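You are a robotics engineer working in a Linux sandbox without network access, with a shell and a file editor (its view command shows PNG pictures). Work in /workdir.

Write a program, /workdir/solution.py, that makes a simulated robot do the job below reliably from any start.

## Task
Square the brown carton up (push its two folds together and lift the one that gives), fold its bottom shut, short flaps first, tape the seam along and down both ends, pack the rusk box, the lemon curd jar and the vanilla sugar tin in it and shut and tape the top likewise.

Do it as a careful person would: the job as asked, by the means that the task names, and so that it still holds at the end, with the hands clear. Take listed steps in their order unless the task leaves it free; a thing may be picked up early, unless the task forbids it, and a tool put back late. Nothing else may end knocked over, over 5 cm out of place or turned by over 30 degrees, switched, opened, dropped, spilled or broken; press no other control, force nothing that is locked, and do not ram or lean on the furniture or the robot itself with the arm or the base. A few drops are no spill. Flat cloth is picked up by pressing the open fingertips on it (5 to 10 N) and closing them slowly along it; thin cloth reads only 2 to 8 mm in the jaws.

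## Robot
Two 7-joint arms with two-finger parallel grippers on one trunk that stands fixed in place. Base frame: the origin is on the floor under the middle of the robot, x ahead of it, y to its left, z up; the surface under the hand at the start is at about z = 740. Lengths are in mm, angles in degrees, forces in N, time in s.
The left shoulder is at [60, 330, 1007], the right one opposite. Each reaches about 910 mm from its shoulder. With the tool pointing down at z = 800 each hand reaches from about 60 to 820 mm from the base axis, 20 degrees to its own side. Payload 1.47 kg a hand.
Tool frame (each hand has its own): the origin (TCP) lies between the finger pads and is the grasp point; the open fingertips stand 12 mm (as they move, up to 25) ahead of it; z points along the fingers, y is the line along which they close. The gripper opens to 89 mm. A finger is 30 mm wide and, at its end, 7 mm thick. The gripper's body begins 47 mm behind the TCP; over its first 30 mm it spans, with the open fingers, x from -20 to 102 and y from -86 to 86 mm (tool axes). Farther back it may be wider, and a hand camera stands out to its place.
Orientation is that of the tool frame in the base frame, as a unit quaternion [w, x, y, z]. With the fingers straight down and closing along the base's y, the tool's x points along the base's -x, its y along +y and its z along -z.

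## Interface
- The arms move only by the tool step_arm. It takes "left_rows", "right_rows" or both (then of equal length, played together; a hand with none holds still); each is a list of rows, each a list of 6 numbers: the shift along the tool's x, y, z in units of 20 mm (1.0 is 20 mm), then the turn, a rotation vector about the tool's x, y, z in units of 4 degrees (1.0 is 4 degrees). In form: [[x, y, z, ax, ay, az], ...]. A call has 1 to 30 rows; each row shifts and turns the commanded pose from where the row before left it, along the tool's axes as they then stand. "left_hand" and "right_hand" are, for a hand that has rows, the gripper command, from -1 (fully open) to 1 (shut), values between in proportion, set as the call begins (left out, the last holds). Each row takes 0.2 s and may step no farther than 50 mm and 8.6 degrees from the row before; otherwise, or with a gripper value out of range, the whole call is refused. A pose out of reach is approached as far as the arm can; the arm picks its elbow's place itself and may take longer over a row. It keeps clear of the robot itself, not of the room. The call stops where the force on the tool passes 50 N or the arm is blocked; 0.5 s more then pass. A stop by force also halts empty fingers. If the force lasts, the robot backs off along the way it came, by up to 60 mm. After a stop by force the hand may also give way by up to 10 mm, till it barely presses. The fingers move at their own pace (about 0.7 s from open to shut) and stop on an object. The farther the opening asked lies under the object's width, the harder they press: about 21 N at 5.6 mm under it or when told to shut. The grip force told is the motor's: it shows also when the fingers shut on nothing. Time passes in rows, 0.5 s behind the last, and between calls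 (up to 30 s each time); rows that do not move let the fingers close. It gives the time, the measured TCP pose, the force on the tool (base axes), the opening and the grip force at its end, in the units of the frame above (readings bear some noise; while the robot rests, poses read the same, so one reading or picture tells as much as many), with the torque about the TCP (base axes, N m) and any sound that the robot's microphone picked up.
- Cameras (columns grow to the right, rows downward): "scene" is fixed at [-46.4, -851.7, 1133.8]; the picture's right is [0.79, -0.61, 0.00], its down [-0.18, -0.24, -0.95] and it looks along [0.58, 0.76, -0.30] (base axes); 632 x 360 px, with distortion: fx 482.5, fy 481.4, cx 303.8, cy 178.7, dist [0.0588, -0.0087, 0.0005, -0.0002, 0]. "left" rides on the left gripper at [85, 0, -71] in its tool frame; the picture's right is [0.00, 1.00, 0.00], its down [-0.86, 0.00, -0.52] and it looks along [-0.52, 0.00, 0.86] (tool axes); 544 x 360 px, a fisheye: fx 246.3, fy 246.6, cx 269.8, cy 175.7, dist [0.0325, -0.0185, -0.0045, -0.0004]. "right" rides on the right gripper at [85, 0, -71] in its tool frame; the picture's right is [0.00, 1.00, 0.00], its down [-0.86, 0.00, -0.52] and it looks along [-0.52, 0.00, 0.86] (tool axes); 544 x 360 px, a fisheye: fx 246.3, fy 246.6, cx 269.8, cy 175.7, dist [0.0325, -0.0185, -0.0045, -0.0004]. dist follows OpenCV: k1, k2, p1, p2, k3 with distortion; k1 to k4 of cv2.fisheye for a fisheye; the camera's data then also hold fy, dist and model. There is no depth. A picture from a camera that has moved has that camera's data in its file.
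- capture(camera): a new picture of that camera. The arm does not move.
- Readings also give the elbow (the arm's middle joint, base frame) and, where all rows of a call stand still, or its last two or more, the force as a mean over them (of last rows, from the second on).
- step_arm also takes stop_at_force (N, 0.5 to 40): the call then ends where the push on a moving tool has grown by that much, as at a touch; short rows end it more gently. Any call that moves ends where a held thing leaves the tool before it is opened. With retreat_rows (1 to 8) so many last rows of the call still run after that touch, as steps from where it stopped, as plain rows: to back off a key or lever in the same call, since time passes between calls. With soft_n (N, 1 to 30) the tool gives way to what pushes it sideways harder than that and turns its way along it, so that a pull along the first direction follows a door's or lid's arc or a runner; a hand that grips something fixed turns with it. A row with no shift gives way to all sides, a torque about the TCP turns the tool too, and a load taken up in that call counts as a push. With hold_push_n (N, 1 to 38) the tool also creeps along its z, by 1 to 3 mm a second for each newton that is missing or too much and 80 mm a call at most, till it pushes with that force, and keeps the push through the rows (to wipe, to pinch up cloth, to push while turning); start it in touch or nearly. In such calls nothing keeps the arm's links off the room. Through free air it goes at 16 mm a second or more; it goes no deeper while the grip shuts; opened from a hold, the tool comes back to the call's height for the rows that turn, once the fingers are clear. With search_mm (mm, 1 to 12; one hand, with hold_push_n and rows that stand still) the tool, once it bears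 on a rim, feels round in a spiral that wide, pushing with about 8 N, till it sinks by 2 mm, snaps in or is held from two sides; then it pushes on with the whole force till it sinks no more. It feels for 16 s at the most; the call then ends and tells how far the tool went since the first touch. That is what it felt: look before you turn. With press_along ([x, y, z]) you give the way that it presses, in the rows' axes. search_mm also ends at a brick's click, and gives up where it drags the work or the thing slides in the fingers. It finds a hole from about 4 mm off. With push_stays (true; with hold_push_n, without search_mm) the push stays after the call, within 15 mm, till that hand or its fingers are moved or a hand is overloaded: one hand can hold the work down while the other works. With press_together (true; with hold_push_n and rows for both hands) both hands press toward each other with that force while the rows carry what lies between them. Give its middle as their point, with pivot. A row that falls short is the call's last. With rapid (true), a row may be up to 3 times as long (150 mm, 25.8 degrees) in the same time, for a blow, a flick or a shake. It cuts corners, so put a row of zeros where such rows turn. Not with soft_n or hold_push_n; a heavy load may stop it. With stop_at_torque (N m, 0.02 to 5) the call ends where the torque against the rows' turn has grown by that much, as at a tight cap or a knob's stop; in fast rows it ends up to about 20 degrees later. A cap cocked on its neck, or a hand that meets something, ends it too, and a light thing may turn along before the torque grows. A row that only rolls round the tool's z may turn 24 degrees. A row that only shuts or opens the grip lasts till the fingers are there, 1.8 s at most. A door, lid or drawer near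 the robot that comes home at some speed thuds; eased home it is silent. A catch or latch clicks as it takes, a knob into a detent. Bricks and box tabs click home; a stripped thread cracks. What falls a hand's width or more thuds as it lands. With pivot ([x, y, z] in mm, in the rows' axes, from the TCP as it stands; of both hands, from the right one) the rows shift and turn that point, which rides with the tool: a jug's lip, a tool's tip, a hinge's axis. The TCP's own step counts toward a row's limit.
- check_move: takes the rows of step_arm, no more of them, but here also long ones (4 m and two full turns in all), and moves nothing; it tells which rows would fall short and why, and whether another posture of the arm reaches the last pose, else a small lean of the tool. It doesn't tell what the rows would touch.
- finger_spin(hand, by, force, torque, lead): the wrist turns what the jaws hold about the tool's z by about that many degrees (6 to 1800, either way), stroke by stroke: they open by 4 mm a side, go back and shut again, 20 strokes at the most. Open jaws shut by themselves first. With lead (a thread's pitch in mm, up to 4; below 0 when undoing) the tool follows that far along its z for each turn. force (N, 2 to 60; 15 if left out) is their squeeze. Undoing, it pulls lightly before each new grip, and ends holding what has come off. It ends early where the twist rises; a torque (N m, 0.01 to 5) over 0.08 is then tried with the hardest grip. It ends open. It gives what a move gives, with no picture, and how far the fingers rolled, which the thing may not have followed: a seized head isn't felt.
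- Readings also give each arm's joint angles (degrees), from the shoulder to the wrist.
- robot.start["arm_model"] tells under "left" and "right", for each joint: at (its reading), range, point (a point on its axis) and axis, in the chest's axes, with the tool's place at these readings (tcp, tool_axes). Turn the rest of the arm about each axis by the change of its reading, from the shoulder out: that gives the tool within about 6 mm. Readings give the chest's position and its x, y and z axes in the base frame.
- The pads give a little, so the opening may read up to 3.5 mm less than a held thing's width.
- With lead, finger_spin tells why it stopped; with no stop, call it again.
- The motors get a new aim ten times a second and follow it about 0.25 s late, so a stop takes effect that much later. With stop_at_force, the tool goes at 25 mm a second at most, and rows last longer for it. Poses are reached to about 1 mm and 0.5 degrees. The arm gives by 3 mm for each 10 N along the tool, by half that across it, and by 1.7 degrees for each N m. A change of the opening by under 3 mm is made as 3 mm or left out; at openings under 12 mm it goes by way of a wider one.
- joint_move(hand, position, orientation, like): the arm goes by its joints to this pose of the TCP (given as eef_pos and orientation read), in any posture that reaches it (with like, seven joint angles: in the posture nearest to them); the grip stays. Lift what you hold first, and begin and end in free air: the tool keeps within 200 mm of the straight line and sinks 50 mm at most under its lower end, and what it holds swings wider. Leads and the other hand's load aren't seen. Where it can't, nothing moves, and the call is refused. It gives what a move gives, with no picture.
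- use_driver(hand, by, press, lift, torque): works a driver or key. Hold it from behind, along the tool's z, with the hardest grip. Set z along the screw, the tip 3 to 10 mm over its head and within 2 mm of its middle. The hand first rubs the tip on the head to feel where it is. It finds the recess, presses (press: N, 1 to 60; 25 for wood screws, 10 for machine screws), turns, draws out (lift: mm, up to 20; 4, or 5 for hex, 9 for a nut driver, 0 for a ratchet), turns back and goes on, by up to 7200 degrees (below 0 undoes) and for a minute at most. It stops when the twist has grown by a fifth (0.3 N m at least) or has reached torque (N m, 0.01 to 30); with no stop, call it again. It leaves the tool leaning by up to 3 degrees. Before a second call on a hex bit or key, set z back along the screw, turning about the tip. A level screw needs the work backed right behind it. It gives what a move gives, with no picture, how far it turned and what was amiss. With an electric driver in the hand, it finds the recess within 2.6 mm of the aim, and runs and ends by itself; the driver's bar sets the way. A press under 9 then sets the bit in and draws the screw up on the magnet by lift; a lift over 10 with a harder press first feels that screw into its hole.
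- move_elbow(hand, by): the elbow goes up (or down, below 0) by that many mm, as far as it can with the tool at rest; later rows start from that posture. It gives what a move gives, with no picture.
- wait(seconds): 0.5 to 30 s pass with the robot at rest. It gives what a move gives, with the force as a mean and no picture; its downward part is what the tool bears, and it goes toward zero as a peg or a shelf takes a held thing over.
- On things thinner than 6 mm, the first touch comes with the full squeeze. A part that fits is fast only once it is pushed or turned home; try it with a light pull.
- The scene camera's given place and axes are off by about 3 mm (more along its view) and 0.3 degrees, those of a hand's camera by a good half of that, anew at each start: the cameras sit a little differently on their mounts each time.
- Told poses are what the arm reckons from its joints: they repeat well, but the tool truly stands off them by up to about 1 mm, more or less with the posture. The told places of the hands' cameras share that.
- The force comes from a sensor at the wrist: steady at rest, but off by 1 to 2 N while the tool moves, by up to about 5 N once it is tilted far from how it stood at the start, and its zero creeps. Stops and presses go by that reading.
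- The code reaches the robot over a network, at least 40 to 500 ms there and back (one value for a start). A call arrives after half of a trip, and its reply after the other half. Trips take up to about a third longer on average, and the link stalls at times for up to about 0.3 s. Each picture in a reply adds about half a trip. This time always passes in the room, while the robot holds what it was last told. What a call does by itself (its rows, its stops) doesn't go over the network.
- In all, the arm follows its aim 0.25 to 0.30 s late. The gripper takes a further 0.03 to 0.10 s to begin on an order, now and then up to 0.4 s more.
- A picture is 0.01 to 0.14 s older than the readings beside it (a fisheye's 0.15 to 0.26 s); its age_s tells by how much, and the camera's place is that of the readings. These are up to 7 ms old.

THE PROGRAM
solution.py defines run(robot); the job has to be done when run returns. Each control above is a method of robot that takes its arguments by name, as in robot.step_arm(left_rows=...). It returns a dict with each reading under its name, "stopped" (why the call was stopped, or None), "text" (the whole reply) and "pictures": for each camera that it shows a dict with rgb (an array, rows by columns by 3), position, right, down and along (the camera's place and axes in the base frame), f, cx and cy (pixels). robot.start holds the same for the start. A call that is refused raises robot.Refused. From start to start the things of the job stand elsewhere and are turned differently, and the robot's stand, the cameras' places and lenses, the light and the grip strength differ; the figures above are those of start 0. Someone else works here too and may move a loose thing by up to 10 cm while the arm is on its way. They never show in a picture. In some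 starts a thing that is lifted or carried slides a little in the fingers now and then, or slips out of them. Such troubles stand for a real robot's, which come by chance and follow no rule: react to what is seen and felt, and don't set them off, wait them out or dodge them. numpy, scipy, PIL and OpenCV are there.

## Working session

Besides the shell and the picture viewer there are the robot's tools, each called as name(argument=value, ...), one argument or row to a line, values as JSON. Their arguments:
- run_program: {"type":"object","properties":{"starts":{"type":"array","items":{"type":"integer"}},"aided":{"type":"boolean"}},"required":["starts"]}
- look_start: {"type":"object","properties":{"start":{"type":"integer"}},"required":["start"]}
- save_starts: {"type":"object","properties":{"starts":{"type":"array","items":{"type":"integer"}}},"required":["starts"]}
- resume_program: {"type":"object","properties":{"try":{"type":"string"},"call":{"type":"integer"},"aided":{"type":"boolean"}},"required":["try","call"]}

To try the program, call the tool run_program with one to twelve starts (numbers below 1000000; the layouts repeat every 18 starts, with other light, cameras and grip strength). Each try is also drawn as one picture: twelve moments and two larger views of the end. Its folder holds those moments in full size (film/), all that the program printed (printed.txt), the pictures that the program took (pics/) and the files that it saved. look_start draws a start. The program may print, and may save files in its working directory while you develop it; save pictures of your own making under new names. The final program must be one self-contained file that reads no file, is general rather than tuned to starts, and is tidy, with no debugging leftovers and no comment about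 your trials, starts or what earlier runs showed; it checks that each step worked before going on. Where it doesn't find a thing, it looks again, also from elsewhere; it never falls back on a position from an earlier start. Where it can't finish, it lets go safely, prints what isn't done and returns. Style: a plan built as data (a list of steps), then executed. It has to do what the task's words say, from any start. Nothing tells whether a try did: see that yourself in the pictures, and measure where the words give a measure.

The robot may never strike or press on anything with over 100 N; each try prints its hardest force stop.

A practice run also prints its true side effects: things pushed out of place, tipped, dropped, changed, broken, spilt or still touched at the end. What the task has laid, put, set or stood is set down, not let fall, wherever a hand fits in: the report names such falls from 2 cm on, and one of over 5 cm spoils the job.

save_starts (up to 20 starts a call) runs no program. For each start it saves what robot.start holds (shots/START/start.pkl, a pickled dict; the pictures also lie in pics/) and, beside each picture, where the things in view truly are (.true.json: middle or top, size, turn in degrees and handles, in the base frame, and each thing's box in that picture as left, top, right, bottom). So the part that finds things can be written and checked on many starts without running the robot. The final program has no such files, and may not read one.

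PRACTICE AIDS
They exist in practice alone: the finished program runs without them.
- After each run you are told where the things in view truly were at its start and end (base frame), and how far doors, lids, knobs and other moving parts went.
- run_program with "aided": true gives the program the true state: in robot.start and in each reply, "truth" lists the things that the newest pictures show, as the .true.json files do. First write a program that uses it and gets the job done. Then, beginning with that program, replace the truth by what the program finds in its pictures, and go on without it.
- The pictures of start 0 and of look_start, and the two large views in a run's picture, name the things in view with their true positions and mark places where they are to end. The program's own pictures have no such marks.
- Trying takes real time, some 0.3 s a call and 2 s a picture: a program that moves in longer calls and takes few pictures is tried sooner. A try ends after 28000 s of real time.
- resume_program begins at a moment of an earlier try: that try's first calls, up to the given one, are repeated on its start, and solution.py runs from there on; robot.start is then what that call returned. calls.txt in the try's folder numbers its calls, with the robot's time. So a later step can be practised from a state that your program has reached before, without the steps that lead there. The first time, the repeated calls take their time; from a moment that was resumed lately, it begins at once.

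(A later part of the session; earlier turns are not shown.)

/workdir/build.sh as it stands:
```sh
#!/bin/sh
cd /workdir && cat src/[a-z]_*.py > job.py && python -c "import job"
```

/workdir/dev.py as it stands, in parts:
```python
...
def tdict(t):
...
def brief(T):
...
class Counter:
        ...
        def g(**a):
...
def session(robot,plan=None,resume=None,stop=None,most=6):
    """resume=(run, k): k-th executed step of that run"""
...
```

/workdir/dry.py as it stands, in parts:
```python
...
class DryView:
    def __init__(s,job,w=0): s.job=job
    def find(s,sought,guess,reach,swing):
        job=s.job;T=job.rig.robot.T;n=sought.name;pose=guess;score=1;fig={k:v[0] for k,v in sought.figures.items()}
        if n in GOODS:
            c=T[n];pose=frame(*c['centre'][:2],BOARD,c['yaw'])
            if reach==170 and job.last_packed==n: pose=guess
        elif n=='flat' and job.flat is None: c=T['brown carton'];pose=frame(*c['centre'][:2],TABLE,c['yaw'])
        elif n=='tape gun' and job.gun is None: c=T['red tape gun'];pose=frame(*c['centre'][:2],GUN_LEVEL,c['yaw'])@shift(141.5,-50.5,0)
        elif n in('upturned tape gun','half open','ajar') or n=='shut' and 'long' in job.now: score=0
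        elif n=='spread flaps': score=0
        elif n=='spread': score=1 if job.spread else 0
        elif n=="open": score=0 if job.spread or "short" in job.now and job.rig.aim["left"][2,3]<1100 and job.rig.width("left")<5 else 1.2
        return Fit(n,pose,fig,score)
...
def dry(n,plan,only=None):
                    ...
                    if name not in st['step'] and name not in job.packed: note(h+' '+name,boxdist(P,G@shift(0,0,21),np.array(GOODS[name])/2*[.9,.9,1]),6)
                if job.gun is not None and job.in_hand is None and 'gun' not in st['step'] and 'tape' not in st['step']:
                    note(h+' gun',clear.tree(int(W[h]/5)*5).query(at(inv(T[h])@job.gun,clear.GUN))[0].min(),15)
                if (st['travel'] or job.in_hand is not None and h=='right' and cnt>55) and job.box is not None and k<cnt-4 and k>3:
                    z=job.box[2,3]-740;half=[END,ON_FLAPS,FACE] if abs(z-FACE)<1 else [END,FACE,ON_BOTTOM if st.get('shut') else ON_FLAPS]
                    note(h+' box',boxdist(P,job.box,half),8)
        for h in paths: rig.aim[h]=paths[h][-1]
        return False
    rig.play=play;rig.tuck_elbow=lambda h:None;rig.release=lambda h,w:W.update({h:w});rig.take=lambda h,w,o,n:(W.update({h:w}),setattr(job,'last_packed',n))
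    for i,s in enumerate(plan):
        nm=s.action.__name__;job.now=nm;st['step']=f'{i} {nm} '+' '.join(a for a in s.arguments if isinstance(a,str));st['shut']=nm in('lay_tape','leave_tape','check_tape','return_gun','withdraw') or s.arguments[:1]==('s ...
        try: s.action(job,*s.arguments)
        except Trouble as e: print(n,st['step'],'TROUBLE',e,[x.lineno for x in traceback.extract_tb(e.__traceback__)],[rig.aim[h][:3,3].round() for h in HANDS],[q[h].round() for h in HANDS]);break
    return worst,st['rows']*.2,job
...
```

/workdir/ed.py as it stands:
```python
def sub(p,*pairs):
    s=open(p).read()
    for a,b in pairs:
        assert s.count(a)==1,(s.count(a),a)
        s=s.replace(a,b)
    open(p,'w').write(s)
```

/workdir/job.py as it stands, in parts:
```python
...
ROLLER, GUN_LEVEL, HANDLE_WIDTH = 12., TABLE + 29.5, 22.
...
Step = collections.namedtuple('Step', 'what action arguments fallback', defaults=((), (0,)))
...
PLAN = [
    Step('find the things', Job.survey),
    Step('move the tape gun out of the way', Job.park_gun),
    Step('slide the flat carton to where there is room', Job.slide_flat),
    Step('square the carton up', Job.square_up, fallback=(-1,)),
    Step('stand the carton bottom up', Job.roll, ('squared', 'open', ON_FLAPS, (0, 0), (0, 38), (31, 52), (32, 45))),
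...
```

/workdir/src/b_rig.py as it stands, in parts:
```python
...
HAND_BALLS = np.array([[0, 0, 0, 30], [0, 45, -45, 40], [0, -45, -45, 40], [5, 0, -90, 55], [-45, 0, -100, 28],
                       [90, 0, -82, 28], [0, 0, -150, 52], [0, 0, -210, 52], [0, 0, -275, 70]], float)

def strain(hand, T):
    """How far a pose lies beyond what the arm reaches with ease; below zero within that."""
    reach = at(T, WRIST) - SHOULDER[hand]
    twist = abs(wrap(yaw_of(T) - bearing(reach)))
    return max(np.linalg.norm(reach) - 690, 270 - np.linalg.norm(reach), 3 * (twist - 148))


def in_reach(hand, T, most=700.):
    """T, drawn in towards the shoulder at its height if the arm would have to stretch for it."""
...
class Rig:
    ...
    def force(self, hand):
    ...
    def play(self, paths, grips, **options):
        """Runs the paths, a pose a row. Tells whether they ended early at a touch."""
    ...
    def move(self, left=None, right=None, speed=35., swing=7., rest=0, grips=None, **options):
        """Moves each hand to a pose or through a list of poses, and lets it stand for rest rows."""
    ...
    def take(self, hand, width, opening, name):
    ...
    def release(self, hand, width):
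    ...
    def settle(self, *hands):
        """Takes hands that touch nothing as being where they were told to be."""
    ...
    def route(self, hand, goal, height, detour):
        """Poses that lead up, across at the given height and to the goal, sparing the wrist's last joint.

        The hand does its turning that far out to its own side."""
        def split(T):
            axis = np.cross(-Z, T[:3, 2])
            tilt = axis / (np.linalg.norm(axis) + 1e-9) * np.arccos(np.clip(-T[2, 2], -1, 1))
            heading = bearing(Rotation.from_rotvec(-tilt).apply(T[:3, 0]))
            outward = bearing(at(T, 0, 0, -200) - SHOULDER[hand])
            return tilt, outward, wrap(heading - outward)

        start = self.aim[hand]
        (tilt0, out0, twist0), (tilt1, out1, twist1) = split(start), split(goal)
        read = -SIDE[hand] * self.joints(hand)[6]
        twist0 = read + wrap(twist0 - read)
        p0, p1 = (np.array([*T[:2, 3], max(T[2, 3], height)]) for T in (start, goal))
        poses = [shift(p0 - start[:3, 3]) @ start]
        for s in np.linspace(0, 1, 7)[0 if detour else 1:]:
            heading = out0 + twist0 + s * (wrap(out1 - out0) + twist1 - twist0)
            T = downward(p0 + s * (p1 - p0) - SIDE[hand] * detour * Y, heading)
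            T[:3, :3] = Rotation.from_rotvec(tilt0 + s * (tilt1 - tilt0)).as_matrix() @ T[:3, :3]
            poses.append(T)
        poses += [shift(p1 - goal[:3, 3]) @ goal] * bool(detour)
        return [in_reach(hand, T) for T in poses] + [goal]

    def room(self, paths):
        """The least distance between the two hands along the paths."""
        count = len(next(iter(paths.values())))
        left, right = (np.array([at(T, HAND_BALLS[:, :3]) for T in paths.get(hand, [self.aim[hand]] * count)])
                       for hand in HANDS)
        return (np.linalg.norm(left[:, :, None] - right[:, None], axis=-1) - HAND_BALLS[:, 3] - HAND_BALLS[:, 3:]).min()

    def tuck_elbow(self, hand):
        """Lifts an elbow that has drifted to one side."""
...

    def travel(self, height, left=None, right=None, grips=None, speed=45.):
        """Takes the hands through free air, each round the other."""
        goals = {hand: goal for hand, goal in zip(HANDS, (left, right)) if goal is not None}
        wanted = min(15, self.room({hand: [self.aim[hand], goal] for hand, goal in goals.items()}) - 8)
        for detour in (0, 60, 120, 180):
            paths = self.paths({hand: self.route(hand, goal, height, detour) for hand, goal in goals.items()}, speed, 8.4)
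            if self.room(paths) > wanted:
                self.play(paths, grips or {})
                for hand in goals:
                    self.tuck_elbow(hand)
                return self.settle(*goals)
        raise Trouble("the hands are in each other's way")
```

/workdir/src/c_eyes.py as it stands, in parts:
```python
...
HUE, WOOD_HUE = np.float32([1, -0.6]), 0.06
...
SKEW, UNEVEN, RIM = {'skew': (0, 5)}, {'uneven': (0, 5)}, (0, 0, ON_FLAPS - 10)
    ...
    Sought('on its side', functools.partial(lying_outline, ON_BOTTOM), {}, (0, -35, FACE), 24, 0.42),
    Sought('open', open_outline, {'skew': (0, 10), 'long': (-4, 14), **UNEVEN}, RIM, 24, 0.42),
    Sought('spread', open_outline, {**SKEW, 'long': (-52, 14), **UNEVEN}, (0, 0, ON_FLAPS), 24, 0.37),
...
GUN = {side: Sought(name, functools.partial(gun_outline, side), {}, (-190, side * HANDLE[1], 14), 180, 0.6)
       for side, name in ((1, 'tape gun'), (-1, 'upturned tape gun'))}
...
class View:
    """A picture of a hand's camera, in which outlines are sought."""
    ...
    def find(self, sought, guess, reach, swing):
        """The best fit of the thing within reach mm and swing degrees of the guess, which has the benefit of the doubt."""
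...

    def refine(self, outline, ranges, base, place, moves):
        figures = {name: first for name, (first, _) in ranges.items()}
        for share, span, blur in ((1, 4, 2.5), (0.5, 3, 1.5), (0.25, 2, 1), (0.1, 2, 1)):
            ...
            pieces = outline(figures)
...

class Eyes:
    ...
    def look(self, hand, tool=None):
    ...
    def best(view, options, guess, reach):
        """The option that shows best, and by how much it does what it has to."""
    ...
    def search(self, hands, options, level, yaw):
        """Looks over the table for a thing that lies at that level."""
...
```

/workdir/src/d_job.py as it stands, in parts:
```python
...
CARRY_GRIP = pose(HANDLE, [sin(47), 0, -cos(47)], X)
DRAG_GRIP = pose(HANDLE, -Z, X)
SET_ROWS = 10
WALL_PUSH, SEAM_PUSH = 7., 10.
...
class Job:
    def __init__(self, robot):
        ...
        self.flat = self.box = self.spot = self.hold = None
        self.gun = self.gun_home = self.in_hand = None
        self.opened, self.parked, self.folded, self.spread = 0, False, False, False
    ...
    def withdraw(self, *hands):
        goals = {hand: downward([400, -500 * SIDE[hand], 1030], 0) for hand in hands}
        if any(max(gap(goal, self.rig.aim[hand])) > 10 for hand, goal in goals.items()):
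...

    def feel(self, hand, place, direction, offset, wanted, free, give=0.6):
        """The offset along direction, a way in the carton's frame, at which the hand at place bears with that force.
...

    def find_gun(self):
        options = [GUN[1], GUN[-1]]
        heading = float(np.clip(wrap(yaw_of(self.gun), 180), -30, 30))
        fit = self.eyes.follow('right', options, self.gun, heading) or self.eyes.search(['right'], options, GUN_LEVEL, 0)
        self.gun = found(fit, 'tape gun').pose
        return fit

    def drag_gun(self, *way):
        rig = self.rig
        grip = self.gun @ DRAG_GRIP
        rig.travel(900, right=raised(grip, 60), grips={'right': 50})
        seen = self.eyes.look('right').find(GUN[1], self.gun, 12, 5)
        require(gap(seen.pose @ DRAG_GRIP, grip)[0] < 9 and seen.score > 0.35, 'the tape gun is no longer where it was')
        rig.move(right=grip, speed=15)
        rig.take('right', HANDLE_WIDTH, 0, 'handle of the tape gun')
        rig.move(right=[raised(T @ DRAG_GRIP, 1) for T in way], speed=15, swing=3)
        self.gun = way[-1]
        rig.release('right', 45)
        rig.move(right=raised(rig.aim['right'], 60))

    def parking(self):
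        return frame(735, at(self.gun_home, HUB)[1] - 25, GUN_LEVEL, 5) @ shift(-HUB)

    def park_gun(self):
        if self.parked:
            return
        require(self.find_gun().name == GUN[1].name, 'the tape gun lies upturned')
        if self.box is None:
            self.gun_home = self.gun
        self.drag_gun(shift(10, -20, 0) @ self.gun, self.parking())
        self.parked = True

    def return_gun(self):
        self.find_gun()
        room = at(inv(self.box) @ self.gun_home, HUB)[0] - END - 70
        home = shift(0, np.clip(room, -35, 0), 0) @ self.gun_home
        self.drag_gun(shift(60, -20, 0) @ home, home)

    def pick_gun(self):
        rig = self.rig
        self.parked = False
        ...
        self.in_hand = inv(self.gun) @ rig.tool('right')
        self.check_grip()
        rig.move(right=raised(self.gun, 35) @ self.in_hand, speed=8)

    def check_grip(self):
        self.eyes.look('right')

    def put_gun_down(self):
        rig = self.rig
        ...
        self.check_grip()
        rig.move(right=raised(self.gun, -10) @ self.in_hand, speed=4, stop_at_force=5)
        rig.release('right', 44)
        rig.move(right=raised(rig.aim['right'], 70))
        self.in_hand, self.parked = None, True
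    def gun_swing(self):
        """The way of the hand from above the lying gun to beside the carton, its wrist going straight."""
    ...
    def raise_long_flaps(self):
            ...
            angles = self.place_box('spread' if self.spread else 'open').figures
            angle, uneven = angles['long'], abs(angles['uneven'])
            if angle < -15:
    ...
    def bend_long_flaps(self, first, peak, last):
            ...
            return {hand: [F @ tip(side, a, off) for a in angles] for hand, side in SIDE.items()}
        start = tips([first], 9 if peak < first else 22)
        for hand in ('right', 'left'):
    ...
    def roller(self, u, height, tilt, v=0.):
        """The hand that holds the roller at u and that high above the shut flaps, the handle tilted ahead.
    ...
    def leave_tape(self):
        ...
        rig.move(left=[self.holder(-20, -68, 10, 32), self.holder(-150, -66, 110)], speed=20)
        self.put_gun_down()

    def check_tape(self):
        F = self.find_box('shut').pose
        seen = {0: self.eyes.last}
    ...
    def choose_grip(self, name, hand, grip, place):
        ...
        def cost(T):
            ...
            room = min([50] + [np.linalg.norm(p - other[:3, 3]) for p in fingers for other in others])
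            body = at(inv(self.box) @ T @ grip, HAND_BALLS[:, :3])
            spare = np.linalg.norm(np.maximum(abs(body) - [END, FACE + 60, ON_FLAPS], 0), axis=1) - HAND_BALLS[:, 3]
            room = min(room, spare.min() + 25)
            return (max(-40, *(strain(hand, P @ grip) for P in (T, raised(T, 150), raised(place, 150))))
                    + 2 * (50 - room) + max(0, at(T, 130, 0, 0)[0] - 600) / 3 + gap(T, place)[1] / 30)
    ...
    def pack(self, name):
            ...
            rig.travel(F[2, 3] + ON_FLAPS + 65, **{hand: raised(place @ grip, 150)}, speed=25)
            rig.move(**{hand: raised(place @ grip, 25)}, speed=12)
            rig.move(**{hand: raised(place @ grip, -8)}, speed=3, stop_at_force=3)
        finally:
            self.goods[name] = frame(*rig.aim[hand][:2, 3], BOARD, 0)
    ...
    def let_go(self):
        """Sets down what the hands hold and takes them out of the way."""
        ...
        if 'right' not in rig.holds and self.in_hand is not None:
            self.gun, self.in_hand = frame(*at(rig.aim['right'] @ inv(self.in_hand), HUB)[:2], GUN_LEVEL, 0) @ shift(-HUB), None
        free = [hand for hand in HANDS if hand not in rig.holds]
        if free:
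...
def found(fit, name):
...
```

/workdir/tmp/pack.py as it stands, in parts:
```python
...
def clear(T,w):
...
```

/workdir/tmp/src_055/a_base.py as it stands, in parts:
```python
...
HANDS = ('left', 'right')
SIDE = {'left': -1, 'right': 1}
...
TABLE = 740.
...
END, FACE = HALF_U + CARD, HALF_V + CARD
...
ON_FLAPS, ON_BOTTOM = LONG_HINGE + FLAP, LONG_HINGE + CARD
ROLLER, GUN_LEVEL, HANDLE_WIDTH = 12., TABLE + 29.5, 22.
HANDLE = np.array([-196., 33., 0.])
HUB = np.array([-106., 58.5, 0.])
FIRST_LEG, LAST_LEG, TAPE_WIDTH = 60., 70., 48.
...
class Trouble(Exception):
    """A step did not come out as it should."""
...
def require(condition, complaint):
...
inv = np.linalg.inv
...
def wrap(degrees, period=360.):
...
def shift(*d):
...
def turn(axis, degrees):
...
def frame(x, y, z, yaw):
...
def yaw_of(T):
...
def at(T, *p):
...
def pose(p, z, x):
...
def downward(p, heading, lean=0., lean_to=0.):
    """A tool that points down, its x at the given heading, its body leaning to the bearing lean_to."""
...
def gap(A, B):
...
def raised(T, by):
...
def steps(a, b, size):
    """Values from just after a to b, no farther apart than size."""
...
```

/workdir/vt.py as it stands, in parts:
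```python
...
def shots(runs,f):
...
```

View /workdir/tmp/v.png

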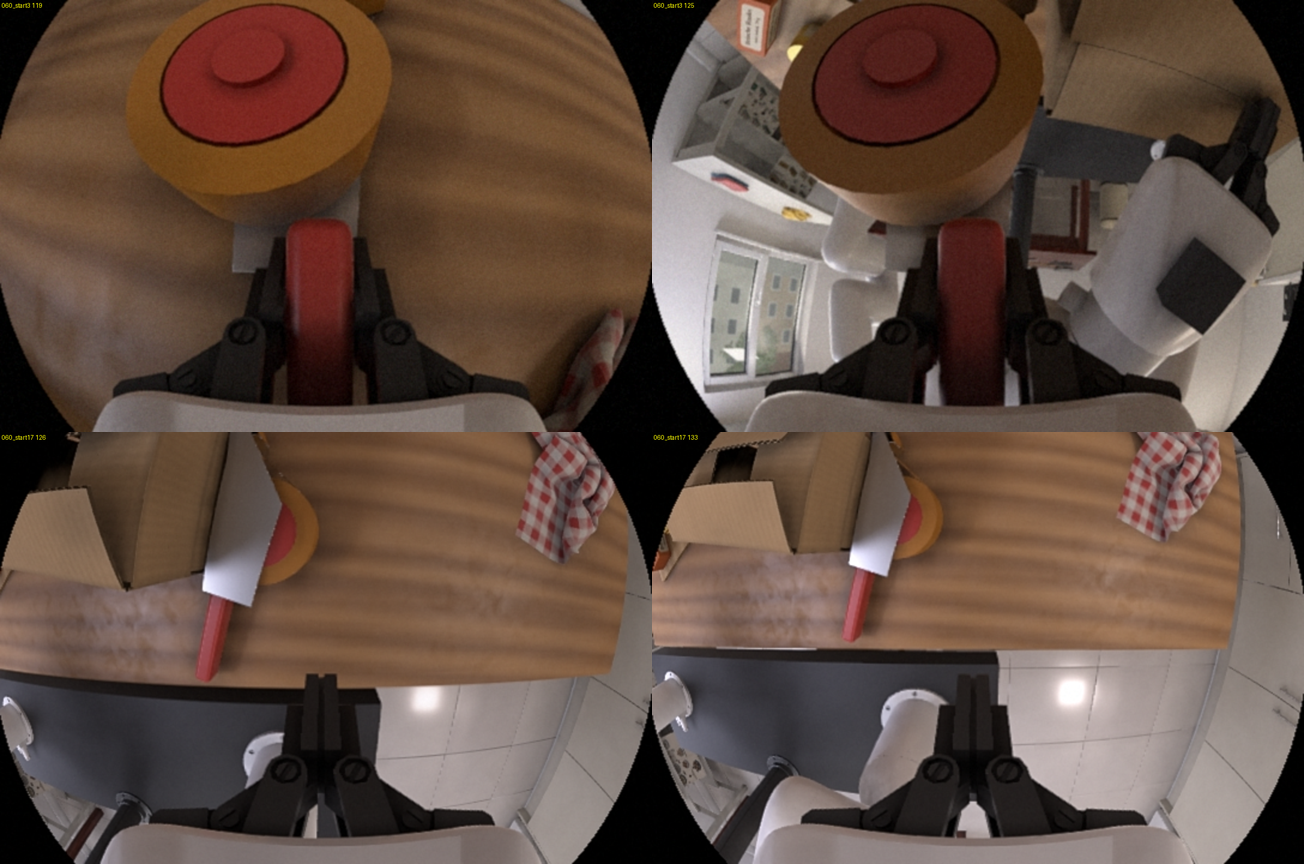

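```bash
cd /workdir; cat > tmp/e1.py <<'E'
import sys;sys.path.insert(0,'/workdir')
from ed import sub
sub('src/b_rig.py',
('''def strain(hand, T):''','''REST_JOINTS = np.array([22., -20., 4., 127., 2., 73., 25.])


def resting(hand, height=1030.):
    return downward([400, -500 * SIDE[hand], height], 0)


def strain(hand, T):'''),
('''    def travel(self, height, left=None, right=None, grips=None, speed=45.):
        """Takes the hands through free air, each round the other."""
        goals = {hand: goal for hand, goal in zip(HANDS, (left, right)) if goal is not None}
        wanted = min(15, self.room({hand: [self.aim[hand], goal] for hand, goal in goals.items()}) - 8)
        for detour in (0, 60, 120, 180):
            paths = self.paths({hand: self.route(hand, goal, height, detour) for hand, goal in goals.items()}, speed, 8.4)
            if self.room(paths) > wanted:
                self.play(paths, grips or {})
                for hand in goals:
                    self.tuck_elbow(hand)
                return self.settle(*goals)
        raise Trouble("the hands are in each other's way")
''','''    def untangle(self, hand):
        """Gives an arm its usual posture back once its shoulder or wrist has wound round."""
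        joints, goal = abs(self.joints(hand)), resting(hand, 1120)
        if hand not in self.holds and max(joints[0], joints[2]) > 115:
            self.cross({hand: goal}, 1030, {}, 45)
            x, y, z, w = Rotation.from_matrix(goal[:3, :3]).as_quat().tolist()
            like = REST_JOINTS * (-SIDE[hand]) ** np.arange(1, 8)
            self.reading = self.robot.joint_move(hand=hand, position=goal[:3, 3].tolist(), orientation=[w, x, y, z], like=like.tolist())
            self.settle(hand)

    def cross(self, goals, height, grips, speed):
        """Takes the hands to above their goals, each round the other."""
        wanted = min(15, self.room({hand: [self.aim[hand], goal] for hand, goal in goals.items()}) - 8)
        for detour in (0, 60, 120, 180):
            paths = self.paths({hand: self.route(hand, goal, height, detour) for hand, goal in goals.items()}, speed, 8.4)
            if self.room(paths) > wanted:
                return self.play(paths, grips)
        raise Trouble("the hands are in each other's way")

    def travel(self, height, left=None, right=None, grips=None, speed=45.):
        """Takes the hands through free air at that height, and gently down from there."""
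        goals = {hand: goal for hand, goal in zip(HANDS, (left, right)) if goal is not None}
        for hand in goals:
            self.untangle(hand)
        self.cross(goals, height, grips or {}, speed)
        for hand in goals:
            self.tuck_elbow(hand)
        if any(gap(self.aim[hand], goal)[0] > 0.5 for hand, goal in goals.items()):
            self.approach(**goals)
        self.settle(*goals)

    def approach(self, **goals):
        """Moves to where nothing should be met, slowly enough to stop if something is."""
        require(not self.move(**goals, speed=10, stop_at_force=9), 'a hand met something on its way')
'''),
('''        return [in_reach(hand, T) for T in poses] + [goal]
''','''        return [in_reach(hand, T) for T in poses]
'''),
('''"""Poses that lead up, across at the given height and to the goal, sparing the wrist's last joint.''','''"""Poses that lead up and, at the given height, across to above the goal, sparing the wrist's last joint.'''))
sub('src/c_eyes.py',
("""'long': (-4, 14), **UNEVEN}""","""'long': (-4, 14)}"""),
('''    def refine(self''','''    def red_patch(self):
        """The middle and the size, in pixels, of the largest red patch ahead of the fingers."""
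        patches = ndimage.label(self.layers[1.5][:150, :, 1:3] @ HUE > 0.35)[0]
        patch = patches == 1 + np.bincount(patches.ravel(), minlength=2)[1:].argmax()
        return np.array([*np.argwhere(patch).sum(0) / max(patch.sum(), 1), np.sqrt(patch.sum())])

    def refine(self'''))
s=open('src/d_job.py').read()
a=s.index('    def find_gun(self):');b=s.index('    def put_gun_down(self):')
s=s[:a]+'''    def find_gun(self):
        """Tells which side of the gun is up."""
        eyes, options = self.eyes, list(GUN.values())

        def follow(guess):
            return eyes.follow('right', options, guess, float(np.clip(wrap(yaw_of(guess), 180), -30, 30)))
        fit = None if self.gun is None else follow(self.gun)
        if not fit:
            fit = found(eyes.search(['right'], options, GUN_LEVEL, 0), 'tape gun')
            fit = follow(fit.pose) or fit
        self.gun = fit.pose
        return 1 if fit.name == GUN[1].name else -1

    def take_handle(self, side, spots, goals):
        """Takes the lying gun from above, at the handiest of these spots along its handle.

        Tells the hand's pose in the gun's frame, and which of the goals for that frame suits it best."""
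        rig = self.rig

        def cost(option):
            grip, goal = option
            return (max(-10, strain('right', self.gun @ grip), strain('right', goal @ grip))
                    + 2 * max(0, 5 - self.room_by_box(self.gun @ grip)))
        grips = [downward([x, side * HANDLE[1], 0], heading, lean) for lean in (0, 14) for heading in (0, 180) for x in spots]
        grip, goal = min(itertools.product(grips, goals), key=cost)
        rig.travel(980 if self.box is not None else 900, right=raised(self.gun @ grip, 60), grips={'right': 50})
        seen = self.eyes.look('right').find(GUN[side], self.gun, 12, 5)
        require(gap(seen.pose @ grip, self.gun @ grip)[0] < 10 and seen.score > 0.25, 'the tape gun is no longer where it was')
        rig.approach(right=self.gun @ grip)
        rig.take('right', HANDLE_WIDTH, 0, 'handle of the tape gun')
        return grip, goal

    def leave_handle(self):
        self.rig.release('right', 45)
        self.rig.move(right=raised(self.rig.aim['right'], 70))

    def drag_gun(self, side, by_way_of, *goals):
        grip, goal = self.take_handle(side, (HANDLE[0], -225, -255), goals)
        self.rig.move(right=[raised(T @ grip, 1) for T in (by_way_of, goal)], speed=15, swing=3)
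        self.gun = goal
        self.leave_handle()

    def lay_gun_anew(self, side):
        """Lifts the gun by the end of its handle till it hangs, and lays it in its parking place, open side up."""
        rig = self.rig
        over = np.eye(4) if side > 0 else shift(2 * HANDLE_END, 0, 0) @ turn(Z, 180)
        grip, goal = self.take_handle(side, [HANDLE_END], [self.parking(yaw) @ over for yaw in (5, 15, 25)])
        laid, self.gun = goal @ inv(over), None
        tool = inv(laid) @ goal @ grip

        def rising(angle):
            """The hand while the gun stands on its nose at that angle."""
            end = at(shift(NOSE) @ turn(Y, angle) @ shift(-NOSE), tool[:3, 3]) + np.interp(angle, [45, 84], [0, 10]) * Z
            return laid @ shift(end) @ turn(Y, np.interp(angle, [8, 48], [0, -48])) @ downward(np.zeros(3), yaw_of(tool))
        hanging = TABLE + 330
        rig.move(right=raised(rig.aim['right'], hanging - GUN_LEVEL), speed=10)
        rig.travel(hanging, right=downward([*rising(84)[:2, 3], hanging], yaw_of(laid @ tool)), speed=25)
        rig.move(right=[raised(rising(84), 25), *[rising(angle) for angle in steps(90, 0, 6)]], speed=12, swing=5)
        self.gun = laid
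        self.leave_handle()

    def parking(self, yaw=5.):
        return frame(735, at(self.gun_home, HUB)[1] - 25, GUN_LEVEL, yaw) @ shift(-HUB)

    def park_gun(self):
        """Brings the gun to its parking place from wherever and however it lies."""
        for _ in range(4):
            if self.parked:
                return
            side = self.find_gun()
            if self.box is None:
                self.gun_home = self.gun
            if abs(yaw_of(self.gun)) > 65 or side < 0 and self.gun[0, 3] > 650:
                self.lay_gun_anew(side)
            else:
                goals = [self.parking(yaw) @ shift(0, (1 - side) * HUB[1], 0) for yaw in (5, 25)]
                self.drag_gun(side, shift(10, -20, 0) @ self.gun, *goals)
                self.parked = side > 0 and yaw_of(self.gun) < 10
        require(self.parked, 'the tape gun does not come to lie right')

    def return_gun(self):
        require(self.find_gun() > 0, 'the tape gun lies upturned')
        room = at(inv(self.box) @ self.gun_home, HUB)[0] - END - 70
        home = shift(0, np.clip(room, -35, 0), 0) @ self.gun_home
        self.drag_gun(1, shift(60, -20, 0) @ home, home)

    def pick_gun(self):
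        rig = self.rig
        self.parked = False
        require(self.find_gun() > 0 and gap(self.gun, self.parking())[0] < 40, 'the tape gun is not at hand')
        grip = self.gun @ CARRY_GRIP
        rig.travel(880, right=raised(grip, 14), grips={'right': 44})
        require(rig.move(right=raised(grip, -9), speed=2, stop_at_force=4), 'the hand does not meet the tape gun')
        rig.take('right', HANDLE_WIDTH, 0, 'handle of the tape gun')
        self.in_hand = inv(self.gun) @ rig.tool('right')
        self.hub_seen = self.eyes.look('right').red_patch()
        rig.move(right=raised(self.gun, 35) @ self.in_hand, speed=8)

'''+s[b:]
open('src/d_job.py','w').write(s)
sub('src/d_job.py',
('''DRAG_GRIP = pose(HANDLE, -Z, X)
''',''),
('self.gun = self.gun_home = self.in_hand = None','self.gun = self.gun_home = self.in_hand = self.hub_seen = None'),
('''goals = {hand: downward([400, -500 * SIDE[hand], 1030], 0) for hand in hands}''','''goals = {hand: resting(hand) for hand in hands}'''),
('''        self.check_grip()
        rig.move(right=raised(self.gun, -10) @ self.in_hand, speed=4, stop_at_force=5)
        rig.release('right', 44)
        rig.move(right=raised(rig.aim['right'], 70))
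''','''        rig.move(right=raised(self.gun, -10) @ self.in_hand, speed=4, stop_at_force=5)
        self.leave_handle()
'''),
('''        self.check_grip()
        free = rig.force('right')''','''        require(abs(self.eyes.look('right').red_patch() - self.hub_seen).max() < 12, 'the tape gun has slid in the fingers')
        free = rig.force('right')'''),
('''        self.put_gun_down()

    def check_tape''','''        self.put_gun_down()
        self.withdraw('left')

    def check_tape'''),
("abs(angles['uneven'])","abs(angles.get('uneven', 0))"),
("9 if peak < first else 22","16 if peak < first else 22"),
('''    def feel(self, hand,''','''    def room_by_box(self, tool):
        """How far a hand at that pose keeps off the upright carton."""
        if self.box is None:
            return np.inf
        balls = at(inv(self.box) @ tool, HAND_BALLS[:, :3])
        beyond = np.maximum(abs(balls) - [END, FACE + 60 * self.spread, ON_FLAPS], 0)
        return (np.linalg.norm(beyond, axis=1) - HAND_BALLS[:, 3]).min()

    def feel(self, hand,'''),
('''            body = at(inv(self.box) @ T @ grip, HAND_BALLS[:, :3])
            spare = np.linalg.norm(np.maximum(abs(body) - [END, FACE + 60, ON_FLAPS], 0), axis=1) - HAND_BALLS[:, 3]
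            room = min(room, spare.min() + 25)
''','''            room = min(room, self.room_by_box(T @ grip) + 25)
'''),
('''            rig.move(**{hand: raised(place @ grip, 25)}, speed=12)
            rig.move(**{hand: raised(place @ grip, -8)}, speed=3, stop_at_force=3)
''','''            rig.approach(**{hand: raised(place @ grip, 25)})
            rig.move(**{hand: raised(place @ grip, -8)}, speed=3, stop_at_force=3)
'''),
('''            self.gun, self.in_hand = frame(*at(rig.aim['right'] @ inv(self.in_hand), HUB)[:2], GUN_LEVEL, 0) @ shift(-HUB), None
''','''            self.gun = self.in_hand = None
'''))
sub('src/a_base.py',('''HUB = np.array([-106., 58.5, 0.])''','''HUB, NOSE, HANDLE_END = np.array([-106., 58.5, 0.]), np.array([12., 0., -29.5]), -276.'''))
E
python tmp/e1.py && ./build.sh
cat > tmp/t7.py <<'E'
import sys;sys.path.insert(0,'/workdir')
from vt import *
import os
for run in sorted(os.listdir('runs')):
    if not run.startswith(('058','059','060')): continue
    o=[];P=[]
    for s in shots([run+'/..//'+run],lambda s:s['cam']=='right' and 20<s['pic']['w']<30 and 'tape' in s['tag'] and 'check' not in s['tag']):
        if s['run']!=run: continue
        p=View(s['pic'],22).red_patch()
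        o.append(f"{s['n']}:{p.round().astype(int)}")
    print(run[2]+run[9:],*o)
E
python tmp/t7.py
```

```text
80 117:[ 63 216 116] 123:[ 63 216 116] 144:[ 63 217 116]
816 134:[ 63 215 123] 140:[ 63 214 123]
82 111:[ 62 215 117] 117:[ 62 215 118] 138:[ 61 215 117]
84 119:[ 67 211 116] 125:[ 67 211 117] 186:[ 67 212 116] 192:[ 67 212 117] 215:[ 66 214 116]
85 123:[ 64 211 118] 129:[ 64 211 118] 153:[ 65 212 117]
89 116:[ 63 219 111] 122:[ 63 219 111] 183:[ 67 218 114] 189:[ 66 218 114] 211:[ 65 220 113]
910 114:[ 65 216 115] 120:[ 64 216 116] 142:[ 63 218 115]
911 115:[ 63 210 117] 121:[ 62 210 118] 143:[ 61 213 117]
912 124:[ 64 215 114] 130:[ 63 215 114] 150:[ 63 216 113]
913 121:[ 64 211 117] 127:[ 64 212 118] 150:[ 64 215 113]
97 116:[ 60 217 115] 122:[ 60 216 115] 146:[ 59 217 114] 176:[ 60 216 115] 229:[ 59 217 115] 235:[ 59 217 115] 255:[ 59 217 114]
98 120:[ 63 217 113] 126:[ 63 217 114] 146:[ 62 218 113]
01 114:[ 61 217 109] 120:[ 61 217 110] 145:[ 60 219 109] 348:[ 60 218 109] 354:[ 60 218 108] 374:[ 60 219 107]
014 113:[ 66 216 119] 119:[ 66 215 119] 141:[ 65 217 118] 315:[ 66 215 119] 321:[ 57 217 114] 341:[ 57 218 112]
015 120:[ 63 213 117] 126:[ 63 213 117] 148:[ 62 215 117] 331:[ 65 213 118] 337:[ 64 213 118] 360:[ 63 215 117]
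017 114:[ 64 212 116]
03 119:[ 62 211 118] 125:[ 62 211 118] 146:[ 62 212 118] 322:[ 64 211 119] 328:[ 64 210 119] 351:[ 64 212 118]
06 119:[ 66 215 120] 125:[ 66 214 121] 147:[ 65 216 120] 327:[ 66 214 120] 333:[ 61 216 117]
```

```bash
cd /workdir; cat > tmp/e2.py <<'E'
import sys;sys.path.insert(0,'/workdir')
from ed import sub
sub('src/d_job.py',
('''    def drag_gun(self, side, by_way_of, *goals):
        grip, goal = self.take_handle(side, (HANDLE[0], -225, -255), goals)
''','''    def drag_gun(self, side, by_way_of, goal):
        grip, _ = self.take_handle(side, (HANDLE[0], -225, -255), [goal])
'''),
('''                goals = [self.parking(yaw) @ shift(0, (1 - side) * HUB[1], 0) for yaw in (5, 25)]
                self.drag_gun(side, shift(10, -20, 0) @ self.gun, *goals)
                self.parked = side > 0 and yaw_of(self.gun) < 10
''','''                self.drag_gun(side, shift(10, -20, 0) @ self.gun, self.parking() @ shift(0, (1 - side) * HUB[1], 0))
                self.parked = side > 0
'''))
E
python tmp/e2.py && ./build.sh && python dry.py 0 5 8 12 17 2>&1 | tail -32 | cut -c1-170
cat > solution.py <<'E'
import sys; sys.path.insert(0,'/workdir')
from dev import *
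def drop(job,share):
    rig=job.rig;wall=END+ROLLER
    job.box=raised(job.spot,ON_FLAPS)
    job.withdraw('left')
    job.pick_gun()
    path=rig.paths({'right':job.gun_swing()+[job.roller(150,30,10,72),job.roller(-50,30,10,72)]},24,5)['right']
    rng=np.random.default_rng(int(abs(job.gun_home[1,3])*10+share*100));k=int(np.clip(share+rng.uniform(-.08,.08),.05,.9)*len(path))
    rig.play({'right':path[:k]},{});rig.holds.clear()
    rig.play({'right':path[k:k+4]},{'right':32})
    job.let_go()
    rig.robot.capture(camera='scene');T=tdict(rig.robot.last.get('truth'));g=T.get('red tape gun')
    print('DROP',k,len(path),rig.aim['right'][:3,3].round(),path[k][:3,3].round(),g and (g['centre'],g['yaw'],g['tilt']),brief(T)[:34])
def run(robot):
    plan=PLAN[:5]
    for s in (.5,.3,.62,.15,.45,.75):
        plan+=[Step('drop',drop,(s,),(1,)),Step('park',Job.park_gun)]
    session(robot,plan,most=4)
E
```

```text
Traceback (most recent call last):
  File "/workdir/dry.py", line 92, in <module>
    w,t,job=dry(n,J.PLAN);print(n,job.spot[:2,3].round(),f'{t:.0f}s',end=' | ',flush=True)
            ~~~^^^^^^^^^^
  File "/workdir/dry.py", line 86, in dry
    try: s.action(job,*s.arguments)
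         ~~~~~~~~^^^^^^^^^^^^^^^^^^
  File "/workdir/job.py", line 1166, in lay_tape
    self.pick_gun()
    ~~~~~~~~~~~~~^^
  File "/workdir/job.py", line 875, in pick_gun
    self.hub_seen = self.eyes.look('right').red_patch()
                    ^^^^^^^^^^^^^^^^^^^^^^^^^^^^^^^^^
AttributeError: 'DryView' object has no attribute 'red_patch'
```

```bash
cd /workdir; python - <<'E'
from ed import sub
sub('dry.py',("    def find(s,sought","    def red_patch(s): return np.zeros(3)\n    def find(s,sought"),("rig.tuck_elbow=lambda h:None;","rig.tuck_elbow=rig.untangle=lambda h:None;"))
E
python dry.py 0 5 8 12 17 2>&1 | tail -32 | cut -c1-170
```

```text
0 [ 425. -185.] 738s | 5 [ 436. -170.] 728s | 8 [ 425. -170.] 731s | 12 [ 425. -170.] 733s | 17 [ 425. -170.] 734s | 
0 survey  | right j7 | cross:358 2 [(-11, 0), (-1, 5)]
0 survey  | left j7 | cross:358 2 [(-14, 12), (-4, 17)]
3 square_up  | left table | push_open:956 5 [(-1, 0), (-1, 5), (-1, 8), (-1, 12)]
3 square_up  | left table | both:952 5 [(-1, 0), (-1, 5), (-1, 8), (-1, 12)]
8 lay_tape  | arms | lay_tape:1170 5 [(136, 5), (138, 0), (141, 8), (141, 12)]
8 lay_tape  | arms | lay_tape:1174 5 [(145, 0), (145, 5), (149, 8), (149, 12)]
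8 lay_tape  | arms | lay_tape:1175 2 [(147, 0), (147, 5)]
9 leave_tape  | right table | put_gun_down:882 5 [(-18, 0), (-18, 5), (-18, 8), (-18, 12)]
12 roll shut on its side | left near | approach:375 3 [(0, 8), (0, 12), (0, 17)]
13 roll on its side open | right near | carry:1018 3 [(-7, 8), (-7, 12), (-7, 17)]
14 spread_long_flaps  | hands | cross:358 5 [(6, 0), (6, 5), (6, 8), (6, 12)]
23 leave_tape  | right table | put_gun_down:882 5 [(-18, 0), (-18, 5), (-18, 8), (-18, 12)]
```

```bash
cd /workdir; cat > tmp/t8.py <<'E'
import sys;sys.path.insert(0,'/workdir')
import dry,job as J,clear,numpy as np
from job import *
old=clear.hands;L=[]
def h(a,b,c,d):
    v=old(a,b,c,d);L.append((round(v),a[:3,3].round(),round(yaw_of(a)),c[:3,3].round(),b,d));return v
clear.hands=h
dry.dry(0,J.PLAN[:14]);L.clear();n=0
dry.dry(0,J.PLAN[:14]);n=len(L);L.clear()
dry.dry(0,J.PLAN[:15])
for l in L[n:]:
    if l[0]<40: print(l)
E
python tmp/t8.py
```

```text
(33, array([423., -65., 964.]), -21, array([ 479., -166.,  929.]), 0, 0)
(7, array([415., -79., 964.]), -32, array([ 479., -166.,  929.]), 0, 0)
(6, array([407., -93., 964.]), -44, array([ 479., -166.,  929.]), 0, 0)
(11, array([ 399., -107.,  964.]), -58, array([ 479., -166.,  929.]), 0, 0)
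(31, array([ 391., -121.,  964.]), -74, array([ 479., -166.,  929.]), 0, 0)
(28, array([ 382., -136.,  964.]), -89, array([ 479., -166.,  929.]), 0, 0)
(30, array([ 378., -143.,  964.]), -97, array([ 479., -166.,  929.]), 0, 0)
(25, array([ 378., -143.,  945.]), -97, array([ 479., -166.,  929.]), 0, 0)
(25, array([ 378., -143.,  926.]), -97, array([ 479., -166.,  929.]), 0, 0)
(25, array([ 378., -143.,  926.]), -97, array([ 479., -166.,  929.]), 0, 0)
```

```bash
cd /workdir; python - <<'E'
from ed import sub
sub('src/b_rig.py',('''        wanted = min(15, self.room({hand: [self.aim[hand], goal] for hand, goal in goals.items()}) - 8)
        for detour in (0, 60, 120, 180):
            paths = self.paths({hand: self.route(hand, goal, height, detour) for hand, goal in goals.items()}, speed, 8.4)
            if self.room(paths) > wanted:
                return self.play(paths, grips)
        raise Trouble("the hands are in each other's way")
''','''        options = [self.paths({hand: self.route(hand, goal, height, detour) for hand, goal in goals.items()}, speed, 8.4)
                   for detour in (0, 60, 120, 180)]
        paths = max(options, key=lambda option: min(15, round(self.room(option))))
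        at_ends = self.room({hand: [self.aim[hand], goal] for hand, goal in goals.items()})
        require(self.room(paths) > min(14, at_ends - 8), "the hands are in each other's way")
        self.play(paths, grips)
'''))
E
./build.sh; python dry.py 0 5 8 12 17 2>&1 | tail -32 | cut -c1-170 | grep -v "table\|lay_tape"
```

```text
0 [ 425. -185.] 738s | 5 [ 436. -170.] 728s | 8 [ 425. -170.] 731s | 12 [ 425. -170.] 733s | 17 [ 425. -170.] 734s | 
0 survey  | right j7 | cross:359 2 [(-11, 0), (-1, 5)]
0 survey  | left j7 | cross:359 2 [(-14, 12), (-4, 17)]
12 roll shut on its side | left near | approach:375 3 [(0, 8), (0, 12), (0, 17)]
13 roll on its side open | right near | carry:1018 3 [(-7, 8), (-7, 12), (-7, 17)]
14 spread_long_flaps  | hands | cross:359 5 [(6, 0), (6, 5), (6, 8), (6, 12)]
```

```bash
cd /workdir; python - <<'E'
from ed import sub
sub('src/b_rig.py',('''        paths = max(options, key=lambda option: min(15, round(self.room(option))))
        at_ends = self.room({hand: [self.aim[hand], goal] for hand, goal in goals.items()})
        require(self.room(paths) > min(14, at_ends - 8), "the hands are in each other's way")
''','''        paths = min(options, key=lambda option: (np.maximum(15 - self.room(option), 0) ** 2).sum() // 100)
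        at_ends = self.room({hand: [self.aim[hand], goal] for hand, goal in goals.items()}).min()
        require(self.room(paths).min() > min(5, at_ends - 8), "the hands are in each other's way")
'''),('''"""The least distance between the two hands along the paths."""''','''"""The distance between the two hands at each row of the paths."""'''),
('''        return (np.linalg.norm(left[:, :, None] - right[:, None], axis=-1) - HAND_BALLS[:, 3] - HAND_BALLS[:, 3:]).min()''',
'''        apart = np.linalg.norm(left[:, :, None] - right[:, None], axis=-1)
        return (apart - HAND_BALLS[:, 3] - HAND_BALLS[:, 3:]).min((1, 2))'''))
E
./build.sh; python dry.py 2>&1 | tail -32 | cut -c1-170 | grep -v "table\|lay_tape"
```

```text
0 [ 425. -185.] 739s | 1 [ 425. -170.] 736s | 2 [ 425. -262.] 735s | 3 [ 425. -170.] 738s | 4 [ 428. -177.] 734s | 5 [ 436. -170.] 729s | 6 [ 425. -170.] 730s | 7 [ 425. 
0 survey  | right j7 | cross:360 8 [(-25, 1), (-16, 15), (-13, 11), (-11, 0)]
0 survey  | left j7 | cross:360 5 [(-14, 12), (-13, 6), (-12, 7), (-8, 3)]
3 square_up  | left lemon curd jar | both:953 1 [(4, 10)]
12 roll shut on its side | left near | approach:376 10 [(0, 1), (0, 3), (0, 6), (0, 7)]
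13 roll on its side open | right near | carry:1019 11 [(-7, 1), (-7, 3), (-7, 6), (-7, 7)]
15 pack rusk box | arms | cross:360 1 [(114, 13)]
15 pack rusk box | arms | approach:376 1 [(123, 13)]
```

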